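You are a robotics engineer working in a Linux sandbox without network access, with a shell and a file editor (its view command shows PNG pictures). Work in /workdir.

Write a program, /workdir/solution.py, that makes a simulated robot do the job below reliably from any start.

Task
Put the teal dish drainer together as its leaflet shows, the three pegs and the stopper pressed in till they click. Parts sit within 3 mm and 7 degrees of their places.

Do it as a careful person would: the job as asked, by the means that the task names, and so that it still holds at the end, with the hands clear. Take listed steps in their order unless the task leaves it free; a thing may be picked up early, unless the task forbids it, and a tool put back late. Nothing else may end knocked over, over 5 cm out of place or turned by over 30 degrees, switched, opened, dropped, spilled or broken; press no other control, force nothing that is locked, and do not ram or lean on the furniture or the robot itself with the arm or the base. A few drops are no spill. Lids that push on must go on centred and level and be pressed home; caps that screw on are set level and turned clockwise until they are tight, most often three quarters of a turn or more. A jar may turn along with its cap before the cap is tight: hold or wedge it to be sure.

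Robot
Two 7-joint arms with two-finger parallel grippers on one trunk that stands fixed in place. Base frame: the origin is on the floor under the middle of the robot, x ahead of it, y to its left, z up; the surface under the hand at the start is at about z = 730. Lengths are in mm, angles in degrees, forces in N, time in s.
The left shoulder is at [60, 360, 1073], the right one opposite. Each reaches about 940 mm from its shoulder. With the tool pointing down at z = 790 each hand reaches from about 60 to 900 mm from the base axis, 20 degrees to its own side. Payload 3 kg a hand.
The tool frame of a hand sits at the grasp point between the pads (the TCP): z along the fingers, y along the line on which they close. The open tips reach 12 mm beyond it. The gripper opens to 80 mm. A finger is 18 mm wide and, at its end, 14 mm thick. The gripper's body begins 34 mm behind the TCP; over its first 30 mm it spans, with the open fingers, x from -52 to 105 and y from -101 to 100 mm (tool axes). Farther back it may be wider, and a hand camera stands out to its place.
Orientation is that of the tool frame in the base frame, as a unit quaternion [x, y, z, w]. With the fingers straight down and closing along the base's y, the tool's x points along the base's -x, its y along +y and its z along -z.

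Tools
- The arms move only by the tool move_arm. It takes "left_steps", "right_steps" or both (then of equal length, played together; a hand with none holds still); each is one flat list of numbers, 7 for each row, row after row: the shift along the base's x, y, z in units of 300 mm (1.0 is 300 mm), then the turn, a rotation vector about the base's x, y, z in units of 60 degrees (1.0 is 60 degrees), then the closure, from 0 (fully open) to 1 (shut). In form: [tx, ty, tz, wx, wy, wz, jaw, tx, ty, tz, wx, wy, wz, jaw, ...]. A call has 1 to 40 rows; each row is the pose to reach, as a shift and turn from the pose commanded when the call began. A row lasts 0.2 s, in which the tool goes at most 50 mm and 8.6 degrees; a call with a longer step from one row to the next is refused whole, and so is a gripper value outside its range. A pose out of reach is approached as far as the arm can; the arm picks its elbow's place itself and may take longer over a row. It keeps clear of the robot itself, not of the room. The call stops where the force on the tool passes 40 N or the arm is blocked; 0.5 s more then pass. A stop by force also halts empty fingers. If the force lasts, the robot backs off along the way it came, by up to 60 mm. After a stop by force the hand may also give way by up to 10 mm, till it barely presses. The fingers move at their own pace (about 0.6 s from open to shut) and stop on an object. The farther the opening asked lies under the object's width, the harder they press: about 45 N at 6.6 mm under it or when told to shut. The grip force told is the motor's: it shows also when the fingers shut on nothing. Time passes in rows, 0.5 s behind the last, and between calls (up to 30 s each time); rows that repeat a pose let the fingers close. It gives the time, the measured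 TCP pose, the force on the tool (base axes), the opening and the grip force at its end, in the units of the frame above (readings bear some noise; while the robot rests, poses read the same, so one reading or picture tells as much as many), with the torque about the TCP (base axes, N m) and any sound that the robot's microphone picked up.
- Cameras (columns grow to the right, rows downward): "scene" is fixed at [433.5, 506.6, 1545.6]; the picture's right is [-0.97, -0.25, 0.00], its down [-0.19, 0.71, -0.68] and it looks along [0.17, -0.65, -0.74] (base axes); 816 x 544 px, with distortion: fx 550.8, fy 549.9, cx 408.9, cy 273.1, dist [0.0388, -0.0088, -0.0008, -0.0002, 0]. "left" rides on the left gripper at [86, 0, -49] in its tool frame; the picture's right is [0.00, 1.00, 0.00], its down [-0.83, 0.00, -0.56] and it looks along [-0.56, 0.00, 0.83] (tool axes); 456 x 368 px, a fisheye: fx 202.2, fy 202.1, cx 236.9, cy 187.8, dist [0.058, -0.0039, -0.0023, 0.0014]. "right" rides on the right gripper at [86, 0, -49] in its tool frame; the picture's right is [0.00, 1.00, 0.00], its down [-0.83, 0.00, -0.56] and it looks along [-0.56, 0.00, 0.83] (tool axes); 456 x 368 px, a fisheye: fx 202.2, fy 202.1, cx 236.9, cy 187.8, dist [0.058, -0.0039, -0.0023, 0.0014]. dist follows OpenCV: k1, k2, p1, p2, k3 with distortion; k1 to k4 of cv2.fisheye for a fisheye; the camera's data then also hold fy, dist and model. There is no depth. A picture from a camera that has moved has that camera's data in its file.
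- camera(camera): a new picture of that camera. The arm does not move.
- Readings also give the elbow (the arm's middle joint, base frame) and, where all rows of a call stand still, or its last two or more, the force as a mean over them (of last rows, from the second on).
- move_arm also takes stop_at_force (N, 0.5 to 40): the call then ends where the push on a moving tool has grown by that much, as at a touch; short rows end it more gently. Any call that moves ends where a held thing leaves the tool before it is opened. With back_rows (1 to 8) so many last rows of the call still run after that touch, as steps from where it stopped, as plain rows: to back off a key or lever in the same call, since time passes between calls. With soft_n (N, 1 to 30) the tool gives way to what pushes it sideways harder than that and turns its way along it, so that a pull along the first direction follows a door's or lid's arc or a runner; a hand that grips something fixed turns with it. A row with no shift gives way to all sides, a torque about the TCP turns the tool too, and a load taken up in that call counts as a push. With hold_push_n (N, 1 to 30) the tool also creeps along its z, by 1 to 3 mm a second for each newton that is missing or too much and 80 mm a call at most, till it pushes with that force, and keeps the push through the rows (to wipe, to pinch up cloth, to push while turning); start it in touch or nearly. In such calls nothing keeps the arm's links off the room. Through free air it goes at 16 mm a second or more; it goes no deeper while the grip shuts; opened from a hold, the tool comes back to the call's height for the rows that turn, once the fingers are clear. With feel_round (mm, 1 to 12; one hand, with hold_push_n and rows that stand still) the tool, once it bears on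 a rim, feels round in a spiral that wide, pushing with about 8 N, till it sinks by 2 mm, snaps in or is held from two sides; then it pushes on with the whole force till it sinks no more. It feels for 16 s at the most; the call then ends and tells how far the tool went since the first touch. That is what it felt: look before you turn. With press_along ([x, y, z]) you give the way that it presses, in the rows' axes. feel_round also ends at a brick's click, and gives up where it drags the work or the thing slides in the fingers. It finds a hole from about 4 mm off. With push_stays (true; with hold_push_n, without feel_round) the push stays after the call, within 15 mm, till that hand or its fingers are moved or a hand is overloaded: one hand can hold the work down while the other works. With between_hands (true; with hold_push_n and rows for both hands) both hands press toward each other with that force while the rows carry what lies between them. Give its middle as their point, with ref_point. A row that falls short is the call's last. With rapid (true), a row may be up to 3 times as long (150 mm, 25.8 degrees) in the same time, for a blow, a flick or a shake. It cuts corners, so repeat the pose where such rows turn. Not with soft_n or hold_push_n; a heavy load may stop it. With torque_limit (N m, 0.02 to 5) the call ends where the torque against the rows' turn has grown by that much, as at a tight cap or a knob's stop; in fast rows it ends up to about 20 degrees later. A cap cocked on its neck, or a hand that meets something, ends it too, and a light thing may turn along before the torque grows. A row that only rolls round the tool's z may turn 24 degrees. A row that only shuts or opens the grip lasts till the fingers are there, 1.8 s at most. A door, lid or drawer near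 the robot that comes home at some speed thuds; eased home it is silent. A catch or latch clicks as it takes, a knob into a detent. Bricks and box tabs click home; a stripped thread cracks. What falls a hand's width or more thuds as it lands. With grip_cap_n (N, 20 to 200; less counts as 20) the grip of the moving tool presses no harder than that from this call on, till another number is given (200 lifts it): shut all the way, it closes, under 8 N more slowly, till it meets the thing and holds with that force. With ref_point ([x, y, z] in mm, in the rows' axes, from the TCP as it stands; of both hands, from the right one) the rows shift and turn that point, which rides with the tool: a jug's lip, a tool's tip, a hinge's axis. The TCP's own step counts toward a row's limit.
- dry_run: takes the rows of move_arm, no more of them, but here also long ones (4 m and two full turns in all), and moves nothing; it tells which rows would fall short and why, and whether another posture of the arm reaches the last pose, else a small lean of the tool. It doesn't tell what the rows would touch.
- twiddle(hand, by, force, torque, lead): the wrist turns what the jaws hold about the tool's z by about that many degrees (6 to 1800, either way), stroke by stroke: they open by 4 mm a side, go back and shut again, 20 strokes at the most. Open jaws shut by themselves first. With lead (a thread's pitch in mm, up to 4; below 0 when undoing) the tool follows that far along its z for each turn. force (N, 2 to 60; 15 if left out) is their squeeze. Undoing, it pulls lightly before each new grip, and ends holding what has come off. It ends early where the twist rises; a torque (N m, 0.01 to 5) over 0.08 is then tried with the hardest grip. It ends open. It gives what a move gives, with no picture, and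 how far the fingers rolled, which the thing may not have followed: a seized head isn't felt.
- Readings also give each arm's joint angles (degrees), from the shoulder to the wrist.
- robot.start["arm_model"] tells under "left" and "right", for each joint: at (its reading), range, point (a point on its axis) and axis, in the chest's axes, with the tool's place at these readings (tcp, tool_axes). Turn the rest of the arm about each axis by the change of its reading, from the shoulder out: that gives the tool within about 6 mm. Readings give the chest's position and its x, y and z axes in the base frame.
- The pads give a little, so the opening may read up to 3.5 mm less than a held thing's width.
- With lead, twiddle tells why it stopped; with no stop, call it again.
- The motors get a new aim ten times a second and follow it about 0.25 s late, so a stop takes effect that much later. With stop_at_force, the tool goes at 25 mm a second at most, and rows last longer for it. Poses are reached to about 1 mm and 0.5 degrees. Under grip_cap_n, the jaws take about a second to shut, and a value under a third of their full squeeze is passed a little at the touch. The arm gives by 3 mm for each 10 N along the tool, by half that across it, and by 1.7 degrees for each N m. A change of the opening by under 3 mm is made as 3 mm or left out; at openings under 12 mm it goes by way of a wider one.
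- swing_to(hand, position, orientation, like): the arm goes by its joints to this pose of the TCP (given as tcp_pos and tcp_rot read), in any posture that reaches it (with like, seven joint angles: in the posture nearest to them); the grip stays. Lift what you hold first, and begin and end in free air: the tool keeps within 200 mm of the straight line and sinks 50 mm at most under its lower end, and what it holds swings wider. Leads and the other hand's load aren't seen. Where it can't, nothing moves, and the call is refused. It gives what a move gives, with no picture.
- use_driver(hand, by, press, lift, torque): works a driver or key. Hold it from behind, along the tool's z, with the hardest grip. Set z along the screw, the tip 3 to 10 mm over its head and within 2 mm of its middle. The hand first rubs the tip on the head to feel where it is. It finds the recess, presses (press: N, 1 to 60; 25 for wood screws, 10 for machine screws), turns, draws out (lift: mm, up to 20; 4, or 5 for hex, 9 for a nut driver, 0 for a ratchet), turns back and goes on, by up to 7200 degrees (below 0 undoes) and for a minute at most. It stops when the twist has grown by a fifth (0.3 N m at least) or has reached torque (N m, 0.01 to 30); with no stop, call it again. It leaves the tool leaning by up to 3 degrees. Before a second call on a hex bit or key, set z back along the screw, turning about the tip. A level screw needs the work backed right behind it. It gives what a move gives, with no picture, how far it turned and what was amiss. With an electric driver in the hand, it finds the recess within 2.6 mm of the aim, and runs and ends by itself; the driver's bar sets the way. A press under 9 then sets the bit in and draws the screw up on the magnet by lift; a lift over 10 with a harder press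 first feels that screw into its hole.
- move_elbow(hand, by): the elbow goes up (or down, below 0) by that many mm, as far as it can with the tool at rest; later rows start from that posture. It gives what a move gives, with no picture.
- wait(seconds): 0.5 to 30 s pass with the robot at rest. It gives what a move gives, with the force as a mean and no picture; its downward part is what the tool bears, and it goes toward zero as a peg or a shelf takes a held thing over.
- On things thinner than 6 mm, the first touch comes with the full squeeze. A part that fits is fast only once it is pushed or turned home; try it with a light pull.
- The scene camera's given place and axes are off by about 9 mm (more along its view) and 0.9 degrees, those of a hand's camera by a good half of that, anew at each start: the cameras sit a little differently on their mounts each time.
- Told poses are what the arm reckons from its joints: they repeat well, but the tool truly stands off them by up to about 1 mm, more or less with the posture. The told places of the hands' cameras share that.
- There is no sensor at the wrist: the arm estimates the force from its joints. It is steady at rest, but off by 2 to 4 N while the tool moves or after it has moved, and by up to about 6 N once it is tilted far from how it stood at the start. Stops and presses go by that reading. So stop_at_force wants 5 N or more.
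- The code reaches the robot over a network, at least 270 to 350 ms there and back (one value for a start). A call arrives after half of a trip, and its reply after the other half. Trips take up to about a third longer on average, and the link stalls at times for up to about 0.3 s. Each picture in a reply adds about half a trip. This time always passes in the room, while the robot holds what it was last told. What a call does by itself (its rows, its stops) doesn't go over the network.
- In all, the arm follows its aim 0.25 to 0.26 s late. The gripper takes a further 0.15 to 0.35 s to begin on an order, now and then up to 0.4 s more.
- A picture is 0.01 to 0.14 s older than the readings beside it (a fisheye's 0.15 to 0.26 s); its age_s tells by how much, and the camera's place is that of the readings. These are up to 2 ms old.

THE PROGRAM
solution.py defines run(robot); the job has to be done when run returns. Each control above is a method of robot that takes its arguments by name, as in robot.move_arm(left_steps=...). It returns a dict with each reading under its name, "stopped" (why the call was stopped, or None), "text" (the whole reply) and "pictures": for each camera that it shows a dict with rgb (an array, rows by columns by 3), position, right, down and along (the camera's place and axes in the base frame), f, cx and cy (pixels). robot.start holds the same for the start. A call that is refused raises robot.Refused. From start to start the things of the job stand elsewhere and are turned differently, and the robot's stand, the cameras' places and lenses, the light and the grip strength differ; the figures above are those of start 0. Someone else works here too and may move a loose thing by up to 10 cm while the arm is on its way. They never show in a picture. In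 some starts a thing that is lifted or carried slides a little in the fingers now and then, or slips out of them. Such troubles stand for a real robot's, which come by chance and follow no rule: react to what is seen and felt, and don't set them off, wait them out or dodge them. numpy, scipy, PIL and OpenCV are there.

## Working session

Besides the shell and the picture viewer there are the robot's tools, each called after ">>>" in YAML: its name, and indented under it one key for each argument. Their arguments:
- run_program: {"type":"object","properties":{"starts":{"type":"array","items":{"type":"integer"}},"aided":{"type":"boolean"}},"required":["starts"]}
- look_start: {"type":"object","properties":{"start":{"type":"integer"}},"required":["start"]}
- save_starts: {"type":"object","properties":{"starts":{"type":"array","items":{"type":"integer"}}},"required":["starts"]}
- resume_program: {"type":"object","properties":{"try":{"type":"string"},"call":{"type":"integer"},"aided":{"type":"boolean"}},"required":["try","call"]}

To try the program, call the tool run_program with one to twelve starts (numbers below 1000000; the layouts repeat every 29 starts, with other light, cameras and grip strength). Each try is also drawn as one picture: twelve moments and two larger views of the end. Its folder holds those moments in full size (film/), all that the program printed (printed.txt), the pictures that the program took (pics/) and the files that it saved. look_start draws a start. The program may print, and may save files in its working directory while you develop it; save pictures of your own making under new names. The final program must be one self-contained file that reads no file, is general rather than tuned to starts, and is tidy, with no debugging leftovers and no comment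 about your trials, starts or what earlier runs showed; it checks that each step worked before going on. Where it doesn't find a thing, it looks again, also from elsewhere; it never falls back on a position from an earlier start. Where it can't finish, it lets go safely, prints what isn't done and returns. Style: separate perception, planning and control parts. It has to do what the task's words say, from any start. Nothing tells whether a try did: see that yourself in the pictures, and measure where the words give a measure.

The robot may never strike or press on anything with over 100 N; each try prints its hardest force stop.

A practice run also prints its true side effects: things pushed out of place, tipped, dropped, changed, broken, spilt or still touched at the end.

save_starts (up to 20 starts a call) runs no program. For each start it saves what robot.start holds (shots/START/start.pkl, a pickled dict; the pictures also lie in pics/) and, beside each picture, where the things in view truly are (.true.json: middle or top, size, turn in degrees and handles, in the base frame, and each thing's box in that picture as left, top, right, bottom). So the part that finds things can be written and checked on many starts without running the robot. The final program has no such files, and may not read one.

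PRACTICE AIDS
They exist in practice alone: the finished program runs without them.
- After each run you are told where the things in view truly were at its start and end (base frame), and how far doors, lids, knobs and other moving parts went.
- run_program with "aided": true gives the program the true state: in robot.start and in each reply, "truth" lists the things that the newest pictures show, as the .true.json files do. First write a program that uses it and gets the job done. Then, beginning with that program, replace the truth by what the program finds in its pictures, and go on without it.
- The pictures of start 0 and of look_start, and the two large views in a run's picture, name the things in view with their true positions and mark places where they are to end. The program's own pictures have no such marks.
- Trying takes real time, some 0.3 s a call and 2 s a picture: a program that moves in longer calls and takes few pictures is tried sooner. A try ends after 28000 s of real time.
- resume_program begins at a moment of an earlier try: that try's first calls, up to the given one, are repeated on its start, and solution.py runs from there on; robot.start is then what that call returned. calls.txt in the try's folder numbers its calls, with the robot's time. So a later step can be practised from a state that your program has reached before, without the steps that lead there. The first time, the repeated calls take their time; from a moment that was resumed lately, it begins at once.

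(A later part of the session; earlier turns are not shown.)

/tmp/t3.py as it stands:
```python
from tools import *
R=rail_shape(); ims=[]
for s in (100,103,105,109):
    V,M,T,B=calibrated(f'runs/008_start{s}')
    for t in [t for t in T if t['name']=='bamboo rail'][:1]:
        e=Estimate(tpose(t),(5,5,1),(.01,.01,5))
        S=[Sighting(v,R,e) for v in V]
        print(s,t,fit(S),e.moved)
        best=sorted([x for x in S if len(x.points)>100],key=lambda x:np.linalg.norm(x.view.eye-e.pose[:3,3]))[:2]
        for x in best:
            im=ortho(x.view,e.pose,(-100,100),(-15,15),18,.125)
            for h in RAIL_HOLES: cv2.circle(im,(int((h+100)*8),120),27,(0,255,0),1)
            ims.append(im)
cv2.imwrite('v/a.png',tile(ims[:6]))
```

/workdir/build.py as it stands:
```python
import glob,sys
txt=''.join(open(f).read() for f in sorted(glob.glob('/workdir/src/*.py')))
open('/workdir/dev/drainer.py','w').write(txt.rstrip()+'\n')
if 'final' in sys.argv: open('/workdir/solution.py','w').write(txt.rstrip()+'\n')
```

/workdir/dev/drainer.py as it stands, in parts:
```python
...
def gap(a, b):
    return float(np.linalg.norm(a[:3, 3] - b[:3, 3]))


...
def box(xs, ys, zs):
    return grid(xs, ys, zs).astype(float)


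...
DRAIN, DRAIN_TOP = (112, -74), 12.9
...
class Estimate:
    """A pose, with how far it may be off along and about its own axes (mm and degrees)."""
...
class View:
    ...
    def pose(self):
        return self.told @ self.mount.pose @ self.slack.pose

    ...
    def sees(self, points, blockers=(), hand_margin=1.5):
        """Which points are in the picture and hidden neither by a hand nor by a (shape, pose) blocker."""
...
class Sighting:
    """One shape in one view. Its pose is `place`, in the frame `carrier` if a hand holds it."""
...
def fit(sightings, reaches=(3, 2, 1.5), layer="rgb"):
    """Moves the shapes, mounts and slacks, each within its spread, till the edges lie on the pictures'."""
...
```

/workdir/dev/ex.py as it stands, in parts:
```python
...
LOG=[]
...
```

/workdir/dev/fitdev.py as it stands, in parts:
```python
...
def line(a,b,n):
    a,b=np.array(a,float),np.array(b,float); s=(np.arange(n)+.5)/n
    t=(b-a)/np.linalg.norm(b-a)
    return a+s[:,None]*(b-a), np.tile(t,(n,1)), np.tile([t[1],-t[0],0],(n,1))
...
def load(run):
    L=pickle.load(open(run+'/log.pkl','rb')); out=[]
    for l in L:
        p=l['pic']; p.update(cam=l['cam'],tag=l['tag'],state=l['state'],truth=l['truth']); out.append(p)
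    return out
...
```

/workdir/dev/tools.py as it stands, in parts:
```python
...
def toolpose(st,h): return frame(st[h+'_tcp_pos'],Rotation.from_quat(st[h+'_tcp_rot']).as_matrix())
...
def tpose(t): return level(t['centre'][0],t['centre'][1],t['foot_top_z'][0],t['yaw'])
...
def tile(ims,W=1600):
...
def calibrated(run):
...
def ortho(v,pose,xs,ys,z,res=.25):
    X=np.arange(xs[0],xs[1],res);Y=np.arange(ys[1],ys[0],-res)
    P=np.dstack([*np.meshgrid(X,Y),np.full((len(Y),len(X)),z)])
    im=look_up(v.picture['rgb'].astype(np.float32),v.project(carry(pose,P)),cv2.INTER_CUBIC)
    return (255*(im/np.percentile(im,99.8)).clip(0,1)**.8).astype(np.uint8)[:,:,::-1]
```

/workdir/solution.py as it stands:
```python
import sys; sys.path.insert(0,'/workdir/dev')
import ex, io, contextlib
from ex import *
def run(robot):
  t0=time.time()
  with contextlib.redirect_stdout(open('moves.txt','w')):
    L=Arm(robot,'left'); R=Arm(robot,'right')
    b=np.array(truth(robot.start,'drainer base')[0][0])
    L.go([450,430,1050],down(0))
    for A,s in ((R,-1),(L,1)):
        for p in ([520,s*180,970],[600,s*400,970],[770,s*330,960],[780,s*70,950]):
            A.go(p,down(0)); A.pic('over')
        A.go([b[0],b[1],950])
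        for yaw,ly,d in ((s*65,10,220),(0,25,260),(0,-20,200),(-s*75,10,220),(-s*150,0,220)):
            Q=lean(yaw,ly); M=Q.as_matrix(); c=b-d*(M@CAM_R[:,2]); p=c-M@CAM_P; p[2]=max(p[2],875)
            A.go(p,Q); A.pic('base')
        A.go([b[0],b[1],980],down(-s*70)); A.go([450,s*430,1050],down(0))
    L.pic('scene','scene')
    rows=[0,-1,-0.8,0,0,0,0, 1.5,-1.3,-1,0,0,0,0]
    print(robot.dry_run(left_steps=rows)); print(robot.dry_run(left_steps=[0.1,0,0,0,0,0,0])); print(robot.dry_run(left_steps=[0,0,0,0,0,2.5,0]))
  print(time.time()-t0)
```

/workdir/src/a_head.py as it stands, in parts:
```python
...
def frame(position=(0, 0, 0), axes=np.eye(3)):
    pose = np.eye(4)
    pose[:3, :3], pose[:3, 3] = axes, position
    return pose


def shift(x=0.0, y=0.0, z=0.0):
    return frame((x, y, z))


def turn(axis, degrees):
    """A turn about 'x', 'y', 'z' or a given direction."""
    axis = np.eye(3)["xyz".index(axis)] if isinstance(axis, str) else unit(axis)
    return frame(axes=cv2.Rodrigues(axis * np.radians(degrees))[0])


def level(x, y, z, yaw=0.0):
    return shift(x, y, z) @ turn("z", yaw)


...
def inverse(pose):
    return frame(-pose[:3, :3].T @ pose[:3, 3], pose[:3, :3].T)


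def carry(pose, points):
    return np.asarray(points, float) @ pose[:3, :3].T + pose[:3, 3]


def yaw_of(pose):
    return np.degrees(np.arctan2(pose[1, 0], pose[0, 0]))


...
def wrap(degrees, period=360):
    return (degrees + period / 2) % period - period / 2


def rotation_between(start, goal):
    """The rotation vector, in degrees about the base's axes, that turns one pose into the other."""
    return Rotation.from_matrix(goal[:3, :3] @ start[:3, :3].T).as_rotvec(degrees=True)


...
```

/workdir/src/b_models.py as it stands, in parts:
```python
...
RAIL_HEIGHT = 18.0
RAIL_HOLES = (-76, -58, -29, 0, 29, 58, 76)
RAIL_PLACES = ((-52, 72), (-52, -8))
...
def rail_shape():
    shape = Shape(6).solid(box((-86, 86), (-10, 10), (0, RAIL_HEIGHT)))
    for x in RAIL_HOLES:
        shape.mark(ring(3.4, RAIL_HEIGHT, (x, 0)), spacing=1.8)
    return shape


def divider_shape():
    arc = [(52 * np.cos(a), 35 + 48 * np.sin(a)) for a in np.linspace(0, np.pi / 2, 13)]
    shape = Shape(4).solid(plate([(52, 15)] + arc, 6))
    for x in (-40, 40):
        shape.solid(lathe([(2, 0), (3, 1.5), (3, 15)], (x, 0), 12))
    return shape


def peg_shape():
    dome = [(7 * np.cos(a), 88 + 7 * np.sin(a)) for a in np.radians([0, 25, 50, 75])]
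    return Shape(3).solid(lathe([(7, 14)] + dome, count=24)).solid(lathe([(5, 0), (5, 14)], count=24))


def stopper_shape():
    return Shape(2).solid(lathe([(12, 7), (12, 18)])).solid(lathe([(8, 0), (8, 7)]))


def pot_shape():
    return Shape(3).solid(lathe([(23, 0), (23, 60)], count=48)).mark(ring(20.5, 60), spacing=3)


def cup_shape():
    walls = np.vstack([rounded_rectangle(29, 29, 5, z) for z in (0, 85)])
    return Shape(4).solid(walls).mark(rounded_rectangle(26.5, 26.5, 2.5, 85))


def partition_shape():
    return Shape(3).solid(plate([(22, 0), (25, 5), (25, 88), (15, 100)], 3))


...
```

View /workdir/v/a.png

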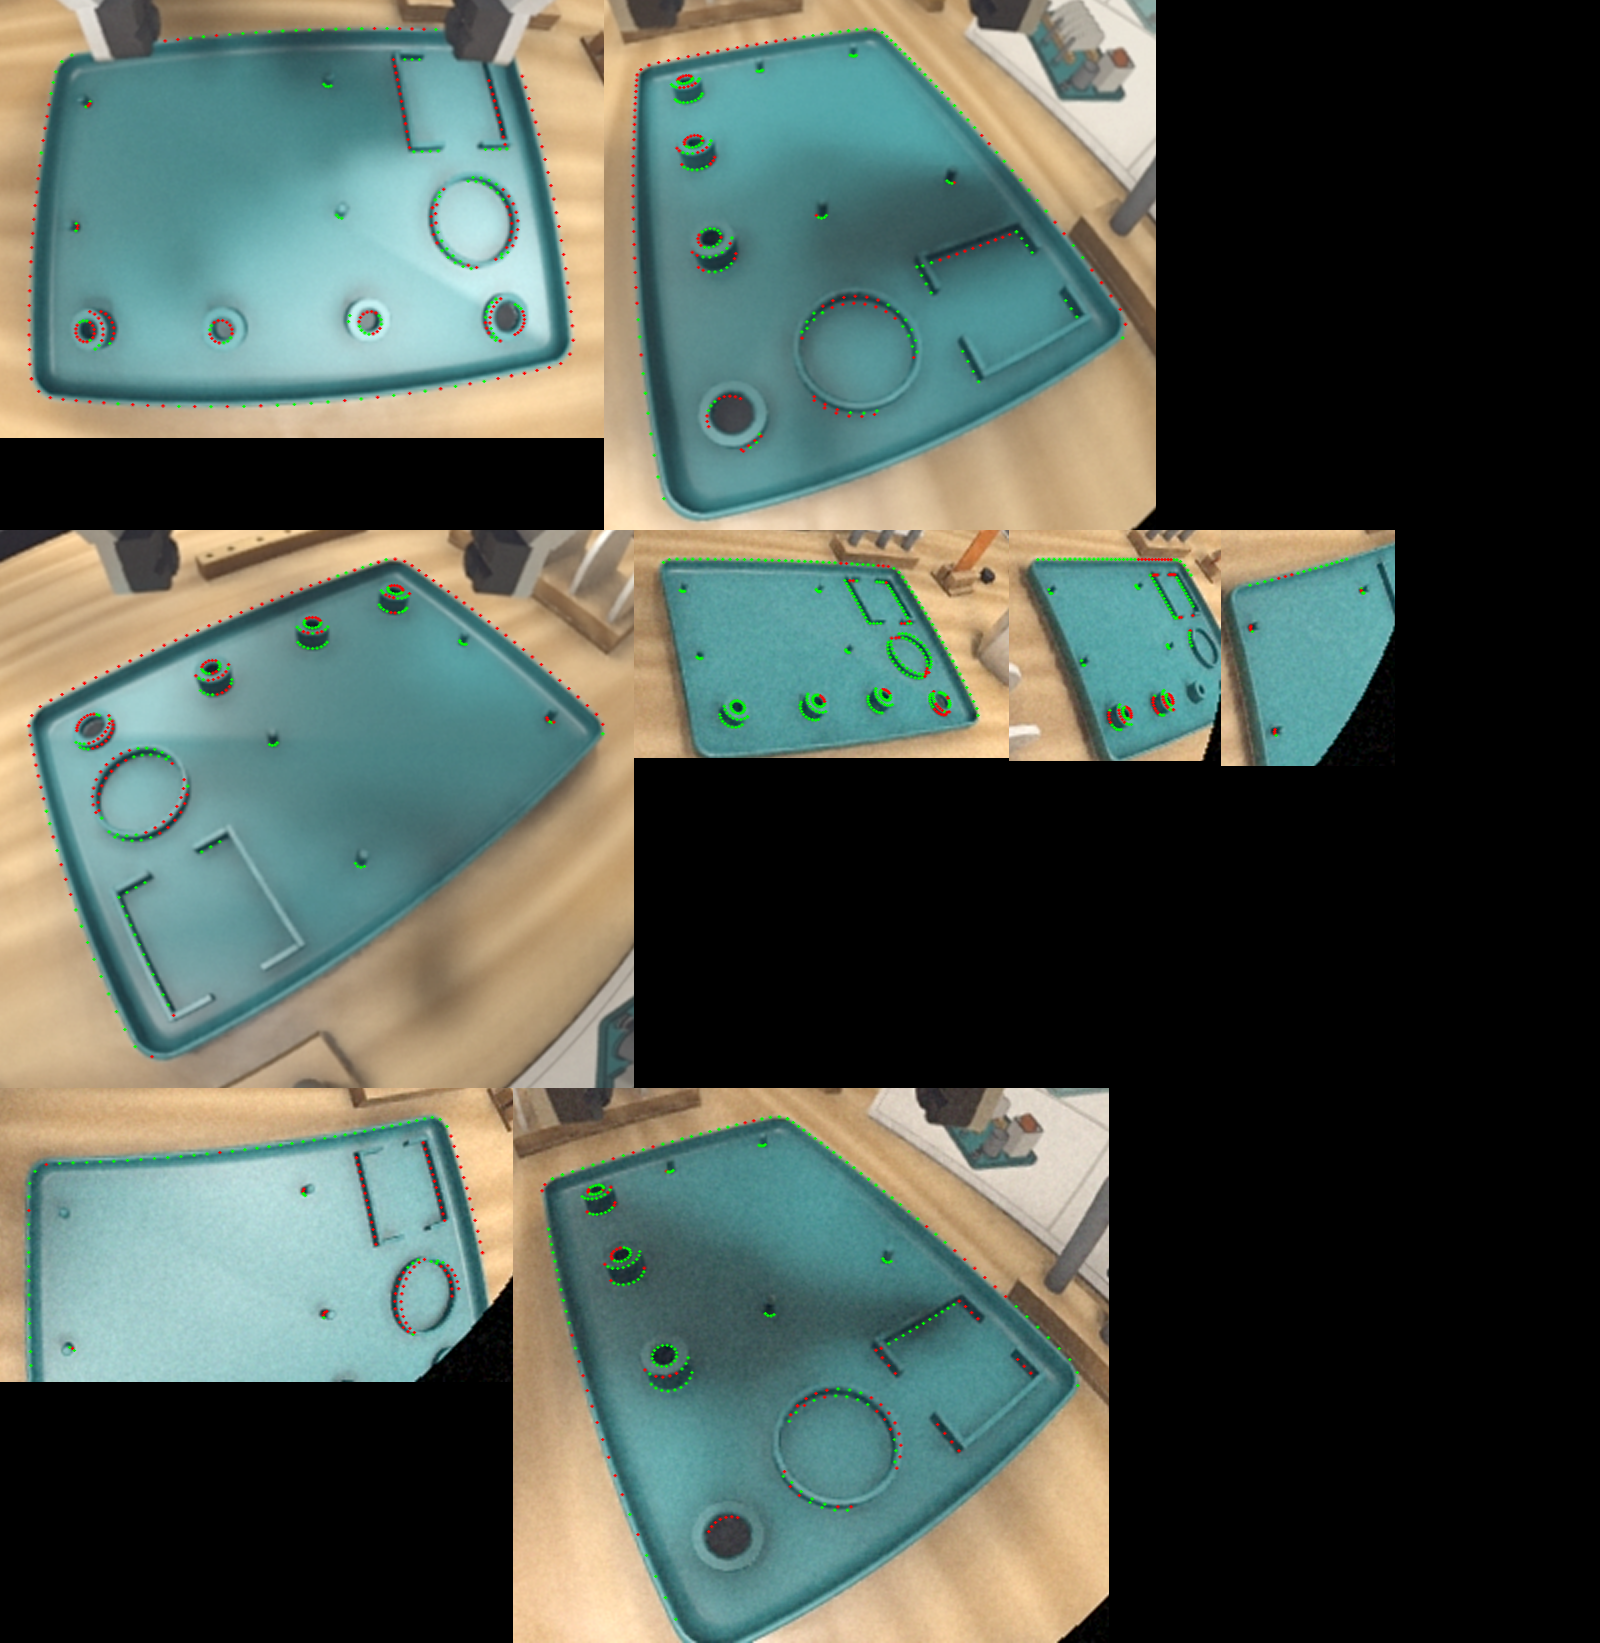

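```bash
cd /workdir && sed -i 's/astype(np.uint8)\[:,:,::-1\]$/astype(np.uint8)[:,:,::-1].copy()/' dev/tools.py && ./py /tmp/t3.py
```

```text
100 {'name': 'bamboo rail', 'centre': [452.0, 55.0, 739.0], 'size': [172.0, 20.0, 18.0], 'yaw': 92.0, 'tilt': 0, 'foot_top_z': [730.0, 748.0]} 0.7702587831524919 [-0.35 -1.24  0.17 -0.    0.    0.  ]
103 {'name': 'bamboo rail', 'centre': [773.0, 61.0, 739.0], 'size': [172.0, 20.0, 18.0], 'yaw': -85.0, 'tilt': 0, 'foot_top_z': [730.0, 748.0]} 0.8108904984852519 [-0.07  0.22  0.32  0.    0.    0.  ]
105 {'name': 'bamboo rail', 'centre': [793.0, 58.0, 739.0], 'size': [172.0, 20.0, 18.0], 'yaw': 94.0, 'tilt': 0, 'foot_top_z': [730.0, 748.0]} 0.714475500888954 [ 0.22  0.68  0.47 -0.    0.    0.  ]
109 {'name': 'bamboo rail', 'centre': [778.0, 65.0, 739.0], 'size': [172.0, 20.0, 18.0], 'yaw': -84.0, 'tilt': 0, 'foot_top_z': [730.0, 748.0]} 0.739223031051332 [ 0.22 -0.14  0.87  0.   -0.   -0.01]
```

View /workdir/v/a.png

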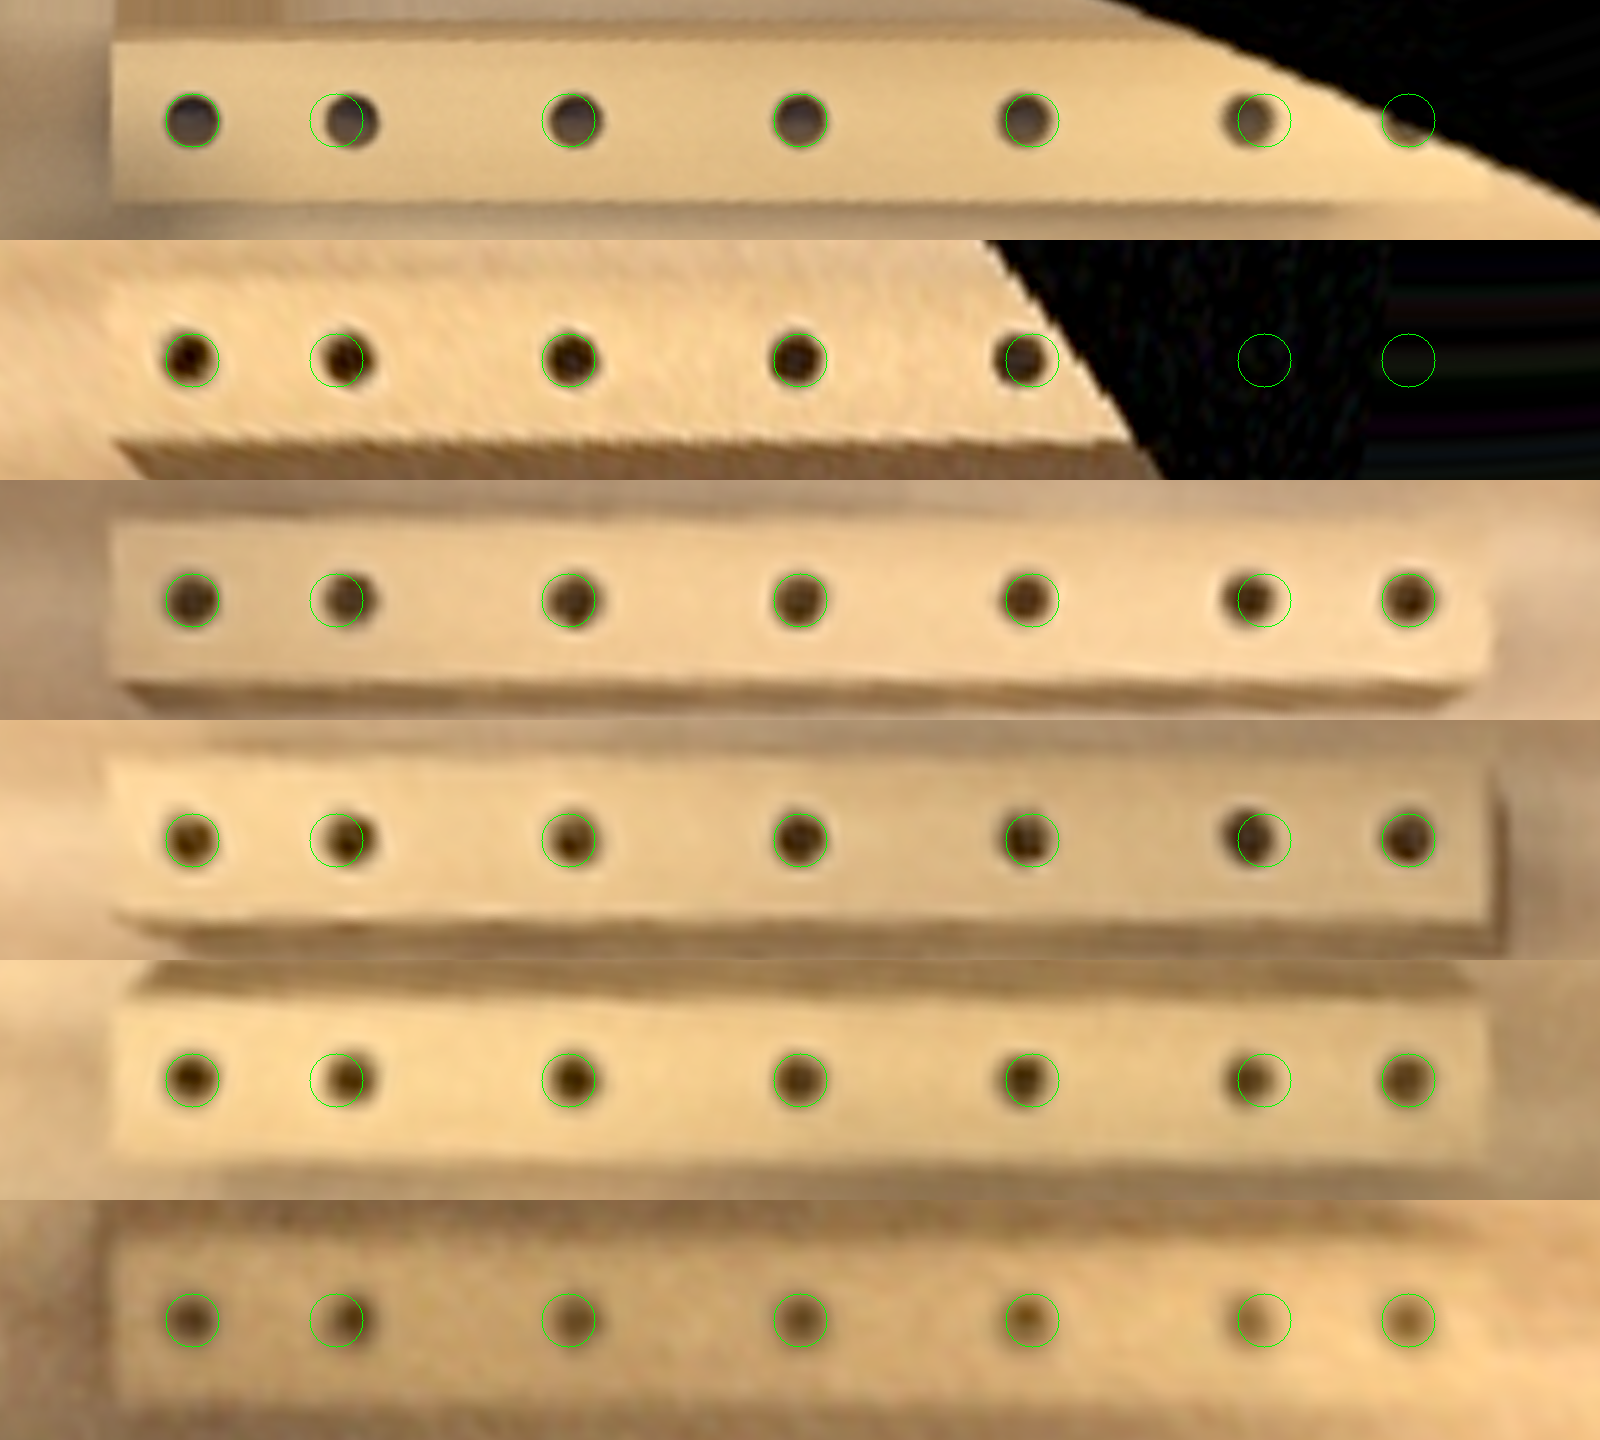

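```bash
cd /workdir && sed -i 's/RAIL_HOLES = (-76, -58, -29, 0, 29, 58, 76)/RAIL_HOLES = (-76, -56, -28, 0, 28, 56, 76)/' src/b_models.py && python3 build.py && cat > /tmp/t4.py <<'E'
from tools import *
ims=[]
for name,R,z in (('cutlery cup',cup_shape(),85),('brush pot',pot_shape(),60)):
  c=[]
  for s in range(100,110):
    V,M,T,B=calibrated(f'runs/008_start{s}')
    for t in [t for t in T if t['name']==name][:1]:
        e=Estimate(tpose(t),(5,5,1),(.01,.01,5))
        S=[Sighting(v,R,e) for v in V]
        print(s,t['centre'],t['size'],round(fit(S),2),e.moved)
        for x in S:
            if x.view.sees(carry(e.pose,box((-30,30),(-30,30),(z,)))).all(): c.append((np.linalg.norm(x.view.eye-e.pose[:3,3]-[0,0,z]),x,e))
  c.sort(key=lambda a:a[0])
  for d,x,e in c[:8 if z==85 else 4]:
    im=ortho(x.view,e.pose,(-40,40),(-40,40),z,.2)
    for k in range(-30,31,5): cv2.line(im,(200+k*5,0),(200+k*5,8),(0,255,0)); cv2.line(im,(0,200+k*5),(8,200+k*5),(0,255,0))
    cv2.putText(im,str(carry(inverse(e.pose),x.view.eye).round()),(10,390),0,.5,(0,0,255))
    ims.append(im)
cv2.imwrite('v/a.png',tile(ims))
E
./py /tmp/t4.py
```

```text
100 [642.0, -294.0, 772.0] [58.0, 58.0, 85.0] 0.68 [-1.17 -0.92  1.45 -0.    0.   -0.02]
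101 [666.0, -178.0, 772.0] [58.0, 58.0, 85.0] 0.66 [-0.14 -0.79  0.76  0.    0.   -0.  ]
102 [597.0, -257.0, 772.0] [58.0, 58.0, 85.0] 0.72 [-1.17  1.06  2.02 -0.    0.    0.01]
103 [635.0, -296.0, 772.0] [58.0, 58.0, 85.0] 0.69 [-0.01 -0.67  1.48  0.   -0.    0.01]
104 [619.0, -273.0, 772.0] [58.0, 58.0, 85.0] 0.67 [ 0.78  0.06  1.24  0.   -0.   -0.  ]
105 [457.0, -338.0, 772.0] [58.0, 58.0, 85.0] 0.61 [ 0.43 -0.77  1.14  0.    0.    0.01]
106 [635.0, -402.0, 772.0] [58.0, 58.0, 85.0] 0.67 [ 0.59 -0.39  0.5  -0.    0.    0.01]
107 [470.0, 3.0, 772.0] [58.0, 58.0, 85.0] 0.6 [ 0.39  0.87  0.15  0.    0.   -0.01]
108 [562.0, -217.0, 772.0] [58.0, 58.0, 85.0] 0.63 [ 0.56 -0.98  0.61  0.   -0.   -0.  ]
109 [501.0, -320.0, 772.0] [58.0, 58.0, 85.0] 0.59 [-0.19 -0.13  0.36  0.   -0.    0.01]
100 [469.0, -389.0, 760.0] [46.0, 46.0, 60.0] 0.69 [ 1.45 -0.88  0.31  0.    0.    0.09]
101 [788.0, -350.0, 760.0] [46.0, 46.0, 60.0] 0.57 [-0.41 -0.02  0.46  0.    0.    0.15]
102 [708.0, -262.0, 760.0] [46.0, 46.0, 60.0] 0.62 [ 0.66  0.76  0.94 -0.   -0.    0.21]
103 [708.0, -399.0, 760.0] [46.0, 46.0, 60.0] 0.5 [ 0.33 -0.49  0.86 -0.    0.    0.18]
104 [822.0, -315.0, 760.0] [46.0, 46.0, 60.0] 0.59 [ 0.78 -0.24  0.39  0.    0.   -0.26]
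105 [618.0, -328.0, 760.0] [46.0, 46.0, 60.0] 0.62 [-0.27 -0.4  -0.23  0.   -0.    0.26]
106 [583.0, -298.0, 760.0] [46.0, 46.0, 60.0] 0.67 [-0.01 -0.63 -0.42  0.   -0.   -0.16]
107 [470.0, -101.0, 760.0] [46.0, 46.0, 60.0] 0.65 [ 0.8  -0.42  0.11  0.    0.   -0.15]
108 [885.0, -291.0, 760.0] [46.0, 46.0, 60.0] 0.65 [ 0.7   0.64 -0.18  0.   -0.    0.23]
109 [675.0, -423.0, 760.0] [46.0, 46.0, 60.0] 0.65 [-0.34 -0.87  1.22 -0.    0.   -0.2 ]
```

View /workdir/v/a.png

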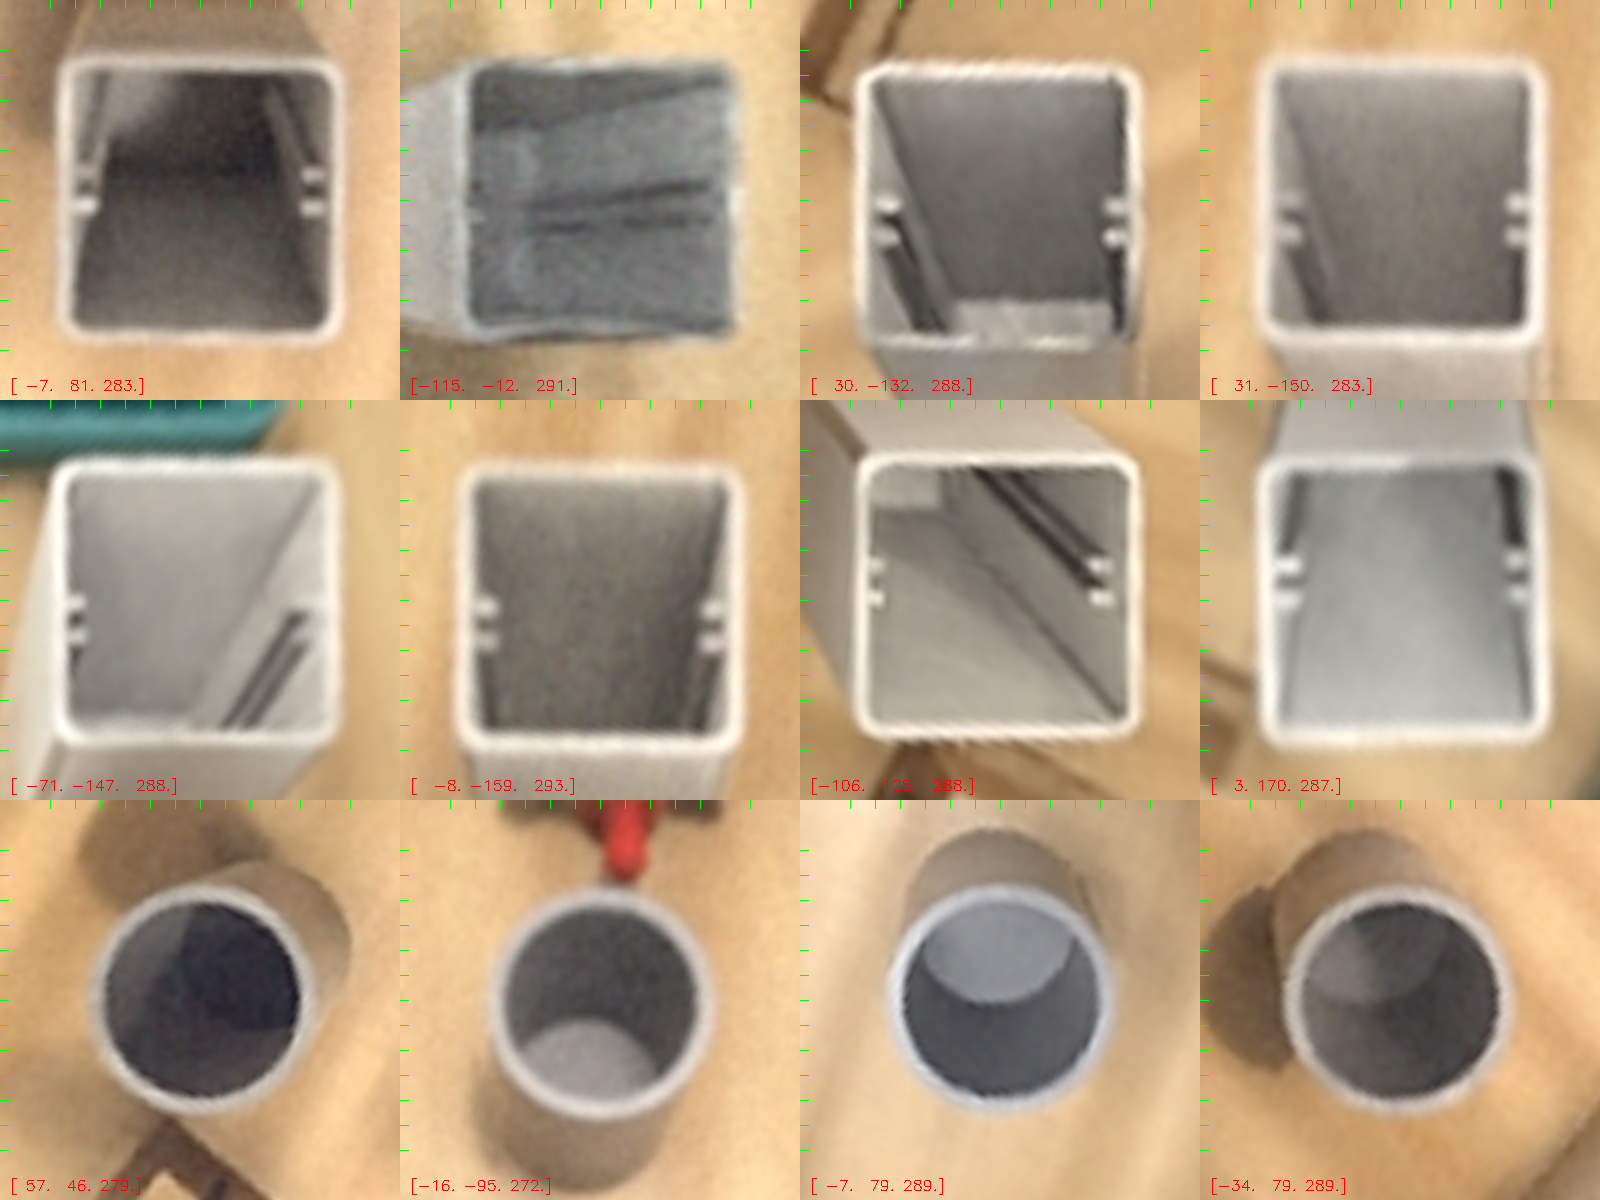

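```bash
cd /workdir
ls shots/0 shots/0/pics; cat > /tmp/lay.py <<'E'
import json,glob,numpy as np
for s in range(29):
    T={}
    for f in glob.glob(f'/workdir/shots/{s}/pics/*.true.json'):
        d=json.load(open(f)); d=d['things'] if isinstance(d,dict) and 'things' in d else d
        for t in d:
            c=t.get('centre') or t.get('middle')
            T[(t['name'],tuple(c))]=t
    o=''
    for n,k in (('drainer base','B'),('bamboo rail','R'),('divider block','D'),('peg block','G'),('slotted block','T'),('cutlery cup','C'),('brush pot','P'),('drain stopper','S')):
        for (a,c),t in T.items():
            if a==n: o+=f' {k}{c[0]:.0f},{c[1]:.0f}'+(f'/{t["yaw"]:.0f}' if k not in 'PS' else '')
    print(s,o)
E
./py /tmp/lay.py
```

```text
shots/0:
pics
start.pkl

shots/0/pics:
000_left.json
000_left.png
000_left.true.json
000_right.json
000_right.png
000_right.true.json
000_scene.json
000_scene.png
000_scene.true.json
0  B490,-154/-55 R799,-100/-84 R719,-16/-112 D596,194/-71 C516,-424/114 P616,-432 S718,-478
1  B557,32/-87 R750,372/91 R748,27/-56 T785,-256/-77 C422,-186/120 P625,-343 S599,-183
2  B584,-108/-22 R793,28/-89 R832,9/-89 D695,256/-118 C847,-333/137 P569,-327 S583,-409
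3  B501,-27/-180 R797,47/-72 R911,241/79 D697,257/-106 C657,-243/-77 P841,-402 S737,-288
4  B584,-72/-170 R786,-4/-94 R839,40/-82 D629,182/-83 C588,-365/82 P507,-261 S764,-408
5  B639,15/-90 R804,92/73 R815,346/-96 C488,-259/129 P682,-270 S452,48
6  B597,-158/-98 R841,-85/-96 R902,-119/-89 D610,187/-61 C588,-371/95 P724,-445 S882,-376
7  B524,-134/2 R796,-32/-94 R723,262/37 D523,185/-66 C895,-342/9 P731,-26 S754,-416
8  B638,-51/-89 R785,-19/-88 R831,-3/-84 D582,204/-85 C421,-149/33 P524,-297 S551,-367
9  B595,40/-100 R777,63/-103 R845,120/-96 T740,-276/-79 C575,-201/-100 P736,-185 S485,-227
10  B592,-16/-162 R878,244/48 R825,26/-70 D668,245/-69 C488,-328/58 P679,-246 S688,-310
11  B640,-30/-90 R424,51/-105 R789,-12/83 T760,-331/-99 C604,-264/-74 P465,-225 S698,-284
12  B616,29/175 R678,-256/85 R826,121/-83 D647,246/-73 C490,-326/-72 P401,-175 S866,-298
13  B651,-32/-87 R452,54/92 R850,276/-92 D601,268/-86 C642,-294/129 P469,-390 S788,-384
14  B607,25/-178 R878,237/-87 R884,-58/-77 D731,248/-120 C666,-178/131 P788,-350 S452,-150
15  B475,78/-29 R772,148/103 R847,235/-89 T691,-178/-99 C597,-257/110 P708,-262 S788,-205
16  B529,-32/171 R773,61/-85 R843,37/-85 D537,248/-75 C635,-296/16 P708,-399 S793,-66
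17  B622,-24/-104 R804,53/-92 R842,30/-90 D678,242/-77 C619,-273/-14 P822,-316 S411,-236
18  B556,-128/173 R793,58/94 R846,-68/-88 D588,94/-103 C457,-338/-169 P618,-328 S678,-374
19  B595,-72/-176 R804,51/-90 R842,30/-90 D569,170/-126 C635,-402/-9 P583,-298 S774,-372
20  B655,4/-90 R798,58/-90 R836,74/-89 C470,3/97 P470,-100 S549,-188
21  B585,13/1 R896,338/-89 R847,73/-58 T694,-220/-53 C562,-217/-118 P885,-291 S702,-317
22  B625,-37/-87 R778,64/-84 R838,55/81 D533,225/-77 C501,-321/-170 P675,-423 S731,-237
23  B563,-6/11 R783,109/94 R843,178/-96 T653,-283/-91 C553,-229/174 P531,-376 S758,-357
24  B594,-38/-104 R766,117/-94 R824,83/-88 D574,306/-82 C808,-363/-17 P681,-326 S518,-273
25  B581,27/172 R780,50/-92 R834,132/97 D654,260/-88 C495,-221/20 P621,-263 S876,-275
26  B628,39/-83 R778,154/91 R835,114/-89 D645,306/-76 C501,-198/43 P622,-179 S770,-337
27  B552,-96/-29 R778,36/-101 R842,65/-94 T777,-335/-89 C604,-327/119 P510,-330 S708,-360
28  B640,20/-90 R779,153/-89 R818,129/-90 D571,270/-105 C544,-240/113 P912,-267 S609,-170
```

```bash
cd /workdir && tail -3 runs/008_start100/calls.txt && cat > dev/ph.py <<'E'
from tools import *
import ex
from ex import jaw
SH={'bamboo rail':rail_shape(),'plate divider':divider_shape(),'glass peg':peg_shape(),'drain stopper':stopper_shape(),'brush pot':pot_shape(),'cutlery cup':cup_shape(),'cup partition':partition_shape()}
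FLIP=turn('y',180)
def world(run):
    V,M,T,B=calibrated(run); P={}
    parts=[(t,SH[t['name']],tpose(t)) for t in T if t['name'] in SH]
    for t,sh,p in parts:
        rnd=t['name'] in('glass peg','drain stopper','brush pot')
        e=Estimate(p,(3,3,.01),(.01,.01,.01 if rnd else 3))
        bl=[(s,q) for u,s,q in parts if u is not t and gap(p,q)<150]
        sup=fit([Sighting(v,sh,e,bl) for v in V])
        P.setdefault(t['name'],[]).append(e.pose)
    return V,M,B,P
class Hand:
    def __init__(s,robot,h):
        s.r=robot; s.h=h; s.T=toolpose(robot.start,h); s.j=1-robot.start[h+'_grip_width']/80; s.o=robot.start
        if robot.start[h+'_finger_force']>10: s.j=1
    @property
    def told(s): return toolpose(s.o,s.h)
    def go(s,T=None,w=None,v=45,hold=1,say='',**kw):
        T=s.T if T is None else T
        j=s.j if w is None else 1-w/80
        d=T[:3,3]-s.T[:3,3]; r=rotation_between(s.T,T)
        n=int(max(np.linalg.norm(d)/v,np.linalg.norm(r)/8))+1; rows=[]
        for i in range(1,n+1): rows+=list(d*i/n/300)+list(r*i/n/60)+[j]
        rows+=rows[-7:]*hold
        o=s.o=s.r.move_arm(**{s.h+'_steps':[float(x) for x in rows]},**kw)
        s.T=T.copy(); s.j=j
        if o['stopped'] or gap(s.told,T)>4 or kw.get('hold_push_n'): s.T=s.told
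        if say or o['stopped']:
            extra={k:v for k,v in o.items() if not k.startswith(('left','right','chest')) and k not in('text','truth','pictures','stopped','time_s')}
            print(say,'err',s.told[:3,3]-T[:3,3],'F',o[s.h+'_wrist_force'],'Tq',o[s.h+'_torque'],'w',o[s.h+'_grip_width'],(o['stopped'] or '')[-60:],extra or '')
        return o
    def exact(s,T):
        s.go(T); e=T[:3,3]-s.told[:3,3]; r=rotation_between(s.told,T)
        C=frame(s.T[:3,3]+e,Rotation.from_rotvec(r,degrees=True).as_matrix()@s.T[:3,:3]); s.go(C)
    def up(s,z): T=s.T.copy(); T[2,3]=z; s.go(T)
    def over(s,T,z=900,w=None):
        if s.T[2,3]<z: s.up(z)
        U=T.copy(); U[2,3]=z; s.go(U,w=w)
    def pick(s,T,w):
        s.over(T,w=w); s.exact(shift(z=12)@T); s.go(shift(z=-12)@s.T); s.go(w=0,hold=5,say='grip'); return s.told
    def pic(s,tag='',cam=None):
        cam=cam or s.h; o=s.r.camera(camera=cam)
        ex.LOG.append(dict(tag=tag,cam=cam,pic=o['pictures'][cam],truth=o.get('truth'),state={k:v for k,v in s.o.items() if k not in('pictures','truth','text')}))
        pickle.dump(ex.LOG,open('log.pkl','wb')); return o
def near_yaw(T,yaw=0,period=180):
    y=yaw_of(T); return T@turn('z',wrap(y-yaw,period)+yaw-y)
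E
cat > solution.py <<'E'
import sys; sys.path.insert(0,'/workdir/dev')
from ph import *
def run(robot):
    V,M,B,P=world('/workdir/runs/008_start100'); B=B.pose
    L,R=Hand(robot,'left'),Hand(robot,'right')
    print({k:[p[:3,3].round().tolist() for p in v] for k,v in P.items() if 'peg' in k})
    # stopper
    S=level(*P['drain stopper'][0][:3,3],0)
    g=R.pick(S@shift(z=21)@FLIP,45); inh=inverse(g)@S
    R.up(800); R.pic('held')
    goal=level(*carry(B,[*DRAIN,DRAIN_TOP-7]),0)@inverse(inh)
    R.over(goal,900)
    for off in (3,2,1):
        R.exact(shift(off,0,12)@goal); R.go(shift(z=-14)@R.T,stop_at_force=6,say=f'stopper {off}'); print('   z over seat',R.told[2,3]-goal[2,3],R.told[:2,3]-goal[:2,3]); R.go(shift(z=10)@R.T)
    R.exact(shift(0,0,12)@goal); R.pic('over')
    for k in range(10):
        R.go(shift(z=-(6 if k==0 else 1.5))@R.T,say='down'); print('   z',R.told[2,3]-goal[2,3])
    print(R.o['text'])
    R.go(w=45,hold=4); R.up(900); R.go(level(500,-400,950)@FLIP)
E
```

```text
45 75.2 s dry_run
46 75.5 s dry_run
47 75.9 s dry_run
```

>>> resume_program:
  try: "runs/008_start100"
  call: 47
  aided: true

```text
start 100: the program ran to its end; ended at 132 s after 37 calls; force stops 2, the hardest at 45 N; side effects: none; picture: runs/009_start100/film.png
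truly, at the start (base frame, mm): drainer base middle [651.0, -32.0, 740.0], turned -87.0 degrees; bamboo rail middle [452.0, 55.0, 739.0], turned 92.0 degrees; bamboo rail middle [850.0, 277.0, 739.0], turned -92.0 degrees; plate divider middle [521.0, 263.0, 778.0], turned -86.0 degrees; plate divider middle [561.0, 265.0, 778.0], turned -86.0 degrees; plate divider middle [601.0, 268.0, 778.0], turned -86.0 degrees; plate divider middle [641.0, 271.0, 778.0], turned -86.0 degrees; plate divider middle [681.0, 274.0, 778.0], turned -86.0 degrees; cutlery cup middle [642.0, -294.0, 772.0], turned 129.0 degrees; cup partition middle [771.0, -296.0, 786.0], turned -75.0 degrees; brush pot middle [469.0, -389.0, 760.0], turned 11.0 degrees; glass peg middle [799.0, -122.0, 783.0], turned -87.0 degrees; glass peg middle [802.0, -167.0, 783.0], turned -87.0 degrees; glass peg middle [805.0, -212.0, 783.0], turned -87.0 degrees; drain stopper middle [789.0, -383.0, 739.0], turned -23.0 degrees; divider block middle [601.0, 268.0, 741.0], turned -86.0 degrees
truly, at the end (base frame, mm): drainer base middle [651.0, -32.0, 740.0], turned -87.0 degrees; bamboo rail middle [452.0, 55.0, 739.0], turned 92.0 degrees; bamboo rail middle [850.0, 277.0, 739.0], turned -92.0 degrees; plate divider middle [521.0, 263.0, 778.0], turned -86.0 degrees; plate divider middle [561.0, 265.0, 778.0], turned -86.0 degrees; plate divider middle [601.0, 268.0, 778.0], turned -86.0 degrees; plate divider middle [641.0, 271.0, 778.0], turned -86.0 degrees; plate divider middle [681.0, 274.0, 778.0], turned -86.0 degrees; cutlery cup middle [642.0, -294.0, 772.0], turned 129.0 degrees; cup partition middle [769.0, -296.0, 786.0], turned -75.0 degrees; brush pot middle [469.0, -389.0, 760.0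], turned 11.0 degrees; glass peg middle [799.0, -122.0, 783.0], turned -87.0 degrees; glass peg middle [802.0, -167.0, 783.0], turned -87.0 degrees; glass peg middle [805.0, -212.0, 783.0], turned -87.0 degrees; drain stopper middle [789.0, -383.0, 739.0], turned -23.0 degrees; valve cover middle [570.0, -505.0, 749.0], turned -90.0 degrees
ops so far': '2, the hardest at 45 N'}
   z over seat -1.9343633460437104 [ 1.54 -0.37]
stopper 1 err [-0.73 -1.05  1.23] F [0.4, -2.3, 0.0] Tq [0.11, 0.27, -0.02] w 0.0  {'stops so far': '2, the hardest at 45 N'}
   z over seat -2.234363346043665 [ 0.74 -0.47]
down err [-0.03 -0.75  1.73] F [2.5, -1.4, 1.0] Tq [0.08, 0.15, -0.09] w 0.0  {'stops so far': '2, the hardest at 45 N'}
   z 6.06563665395629
down err [ 0.07 -0.85  1.93] F [2.0, -1.4, 1.7] Tq [0.23, 0.22, -0.1] w 0.0  {'stops so far': '2, the hardest at 45 N'}
   z 4.765636653956335
down err [ 0.07 -0.75  2.03] F [1.7, -1.6, 1.4] Tq [0.22, 0.11, -0.03] w 0.0  {'stops so far': '2, the hardest at 45 N'}
   z 3.365636653956358
down err [ 0.17 -0.85  1.93] F [1.4, -1.2, 0.9] Tq [0.26, 0.02, 0.0] w 0.0  {'stops so far': '2, the hardest at 45 N'}
   z 1.765636653956335
down err [-0.03 -0.55  1.33] F [1.4, -0.7, 0.9] Tq [0.22, 0.18, 0.05] w 0.0  {'stops so far': '2, the hardest at 45 N'}
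   z -0.33436334604368767
down err [ 0.37 -0.65  1.93] F [1.5, -0.5, 1.2] Tq [0.09, 0.22, -0.01] w 0.0  {'stops so far': '2, the hardest at 45 N'}
   z -1.234363346043665
down err [ 0.17 -0.65  1.53] F [1.8, -1.4, 1.1] Tq [0.13, 0.31, 0.01] w 0.0  {'stops so far': '2, the hardest at 45 N'}
   z -3.134363346043642
down err [-0.13 -0.75  2.03] F [1.6, -1.2, 0.8] Tq [0.2, 0.32, -0.04] w 0.0  {'stops so far': '2, the hardest at 45 N'}
   z -4.134363346043642
down err [ 0.27 -0.65  2.03] F [1.7, -1.2, 0.8] Tq [0.14, 0.29, 0.02] w 0.0  {'stops so far': '2, the hardest at 45 N'}
   z -5.634363346043642
down err [ 0.17 -0.85  2.03] F [2.0, -1.0, 0.9] Tq [0.08, 0.33, -0.08] w 0.0  {'stops so far': '2, the hardest at 45 N'}
   z -7.134363346043642
time_s: 125.6
left_tcp_pos: [450.1, 430.0, 1049.9]
left_tcp_rot: [0.0, 1.0, 0.0, -0.001]
left_wrist_force: [0.1, -0.3, 0.7]
left_torque: [0.01, 0.01, -0.11]
left_grip_width: 80.1
left_finger_force: 0.1
left_joint angles: [-10.4, -25.1, 0.2, 147.6, 0.1, 57.6, -10.2]
left_elbow: [1.9, 349.1, 1394.2]
right_tcp_pos: [592.5, -145.6, 783.1]
right_tcp_rot: [-0.003, 1.0, 0.018, 0.007]
right_wrist_force: [2.0, -1.0, 0.9]
right_torque: [0.08, 0.33, -0.08]
right_grip_width: 0.0
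right_finger_force: 30.5
right_joint angles: [12.8, 32.5, 8.3, 121.7, -6.5, 24.8, 25.2]
right_elbow: [289.9, -296.1, 1296.2]
right joints allow a turn about the tool's z of: [140.0, -270.0]
chest position: [0.0, 0.0, 1073.1]
chest axes: [[1.0, 0.0, 0.0], [0.0, 1.0, 0.0], [0.0, 0.0, 1.0]]
stops so far: 2, the hardest at 45 N
```

```bash
cd /workdir && head -c 1500 runs/009_start100/printed.txt
```

```text
{'glass peg': [[800.0, -123.0, 736.0], [803.0, -167.0, 736.0], [807.0, -213.0, 736.0]]}
 err [ 1.18  0.34 38.2 ] F [0.9, -2.4, 4.1] Tq [0.48, 0.14, -0.04] w 45.1  after the stop); the commanded pose is now the measured one {'stops so far': '1, the hardest at 40 N', 'stopped in row 5 (right hand)': 'the force on the tool passed its limit at 40 N (the readings are from after the stop); the commanded pose is now the measured one'}
 err [ 8.48  2.64 31.5 ] F [0.5, -1.4, 0.1] Tq [0.08, 0.17, -0.07] w 45.1  after the stop); the commanded pose is now the measured one {'stops so far': '2, the hardest at 45 N', 'stopped in row 2 (right hand)': 'the force on the tool passed its limit at 45 N (the readings are from after the stop); the commanded pose is now the measured one'}
grip err [-0.2 -1.   1.7] F [0.7, -1.6, 1.0] Tq [0.11, 0.15, -0.01] w 0.0  {'stops so far': '2, the hardest at 45 N'}
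stopper 3 err [ 0.27 -0.85  1.83] F [2.1, -1.7, 0.8] Tq [0.25, 0.28, 0.0] w 0.0  {'stops so far': '2, the hardest at 45 N'}
   z over seat -2.4343633460437104 [3.44 0.63]
stopper 2 err [-0.23 -1.05  1.83] F [0.3, -1.4, 2.1] Tq [0.09, 0.11, 0.03] w 0.0  {'stops so far': '2, the hardest at 45 N'}
   z over seat -1.9343633460437104 [ 1.54 -0.37]
stopper 1 err [-0.73 -1.05  1.23] F [0.4, -2.3, 0.0] Tq [0.11, 0.27, -0.02] w 0.0  {'stops so far': '2, the hardest at 45 N'}
   z over seat -2.234363346043665 [ 0.74 -0.47]
down err [-0.03 -0.75  1.73] F [2.5, -1.4, 1.0] Tq [0.08, 0.15, -0.09] w 0.0  {'stops s
```

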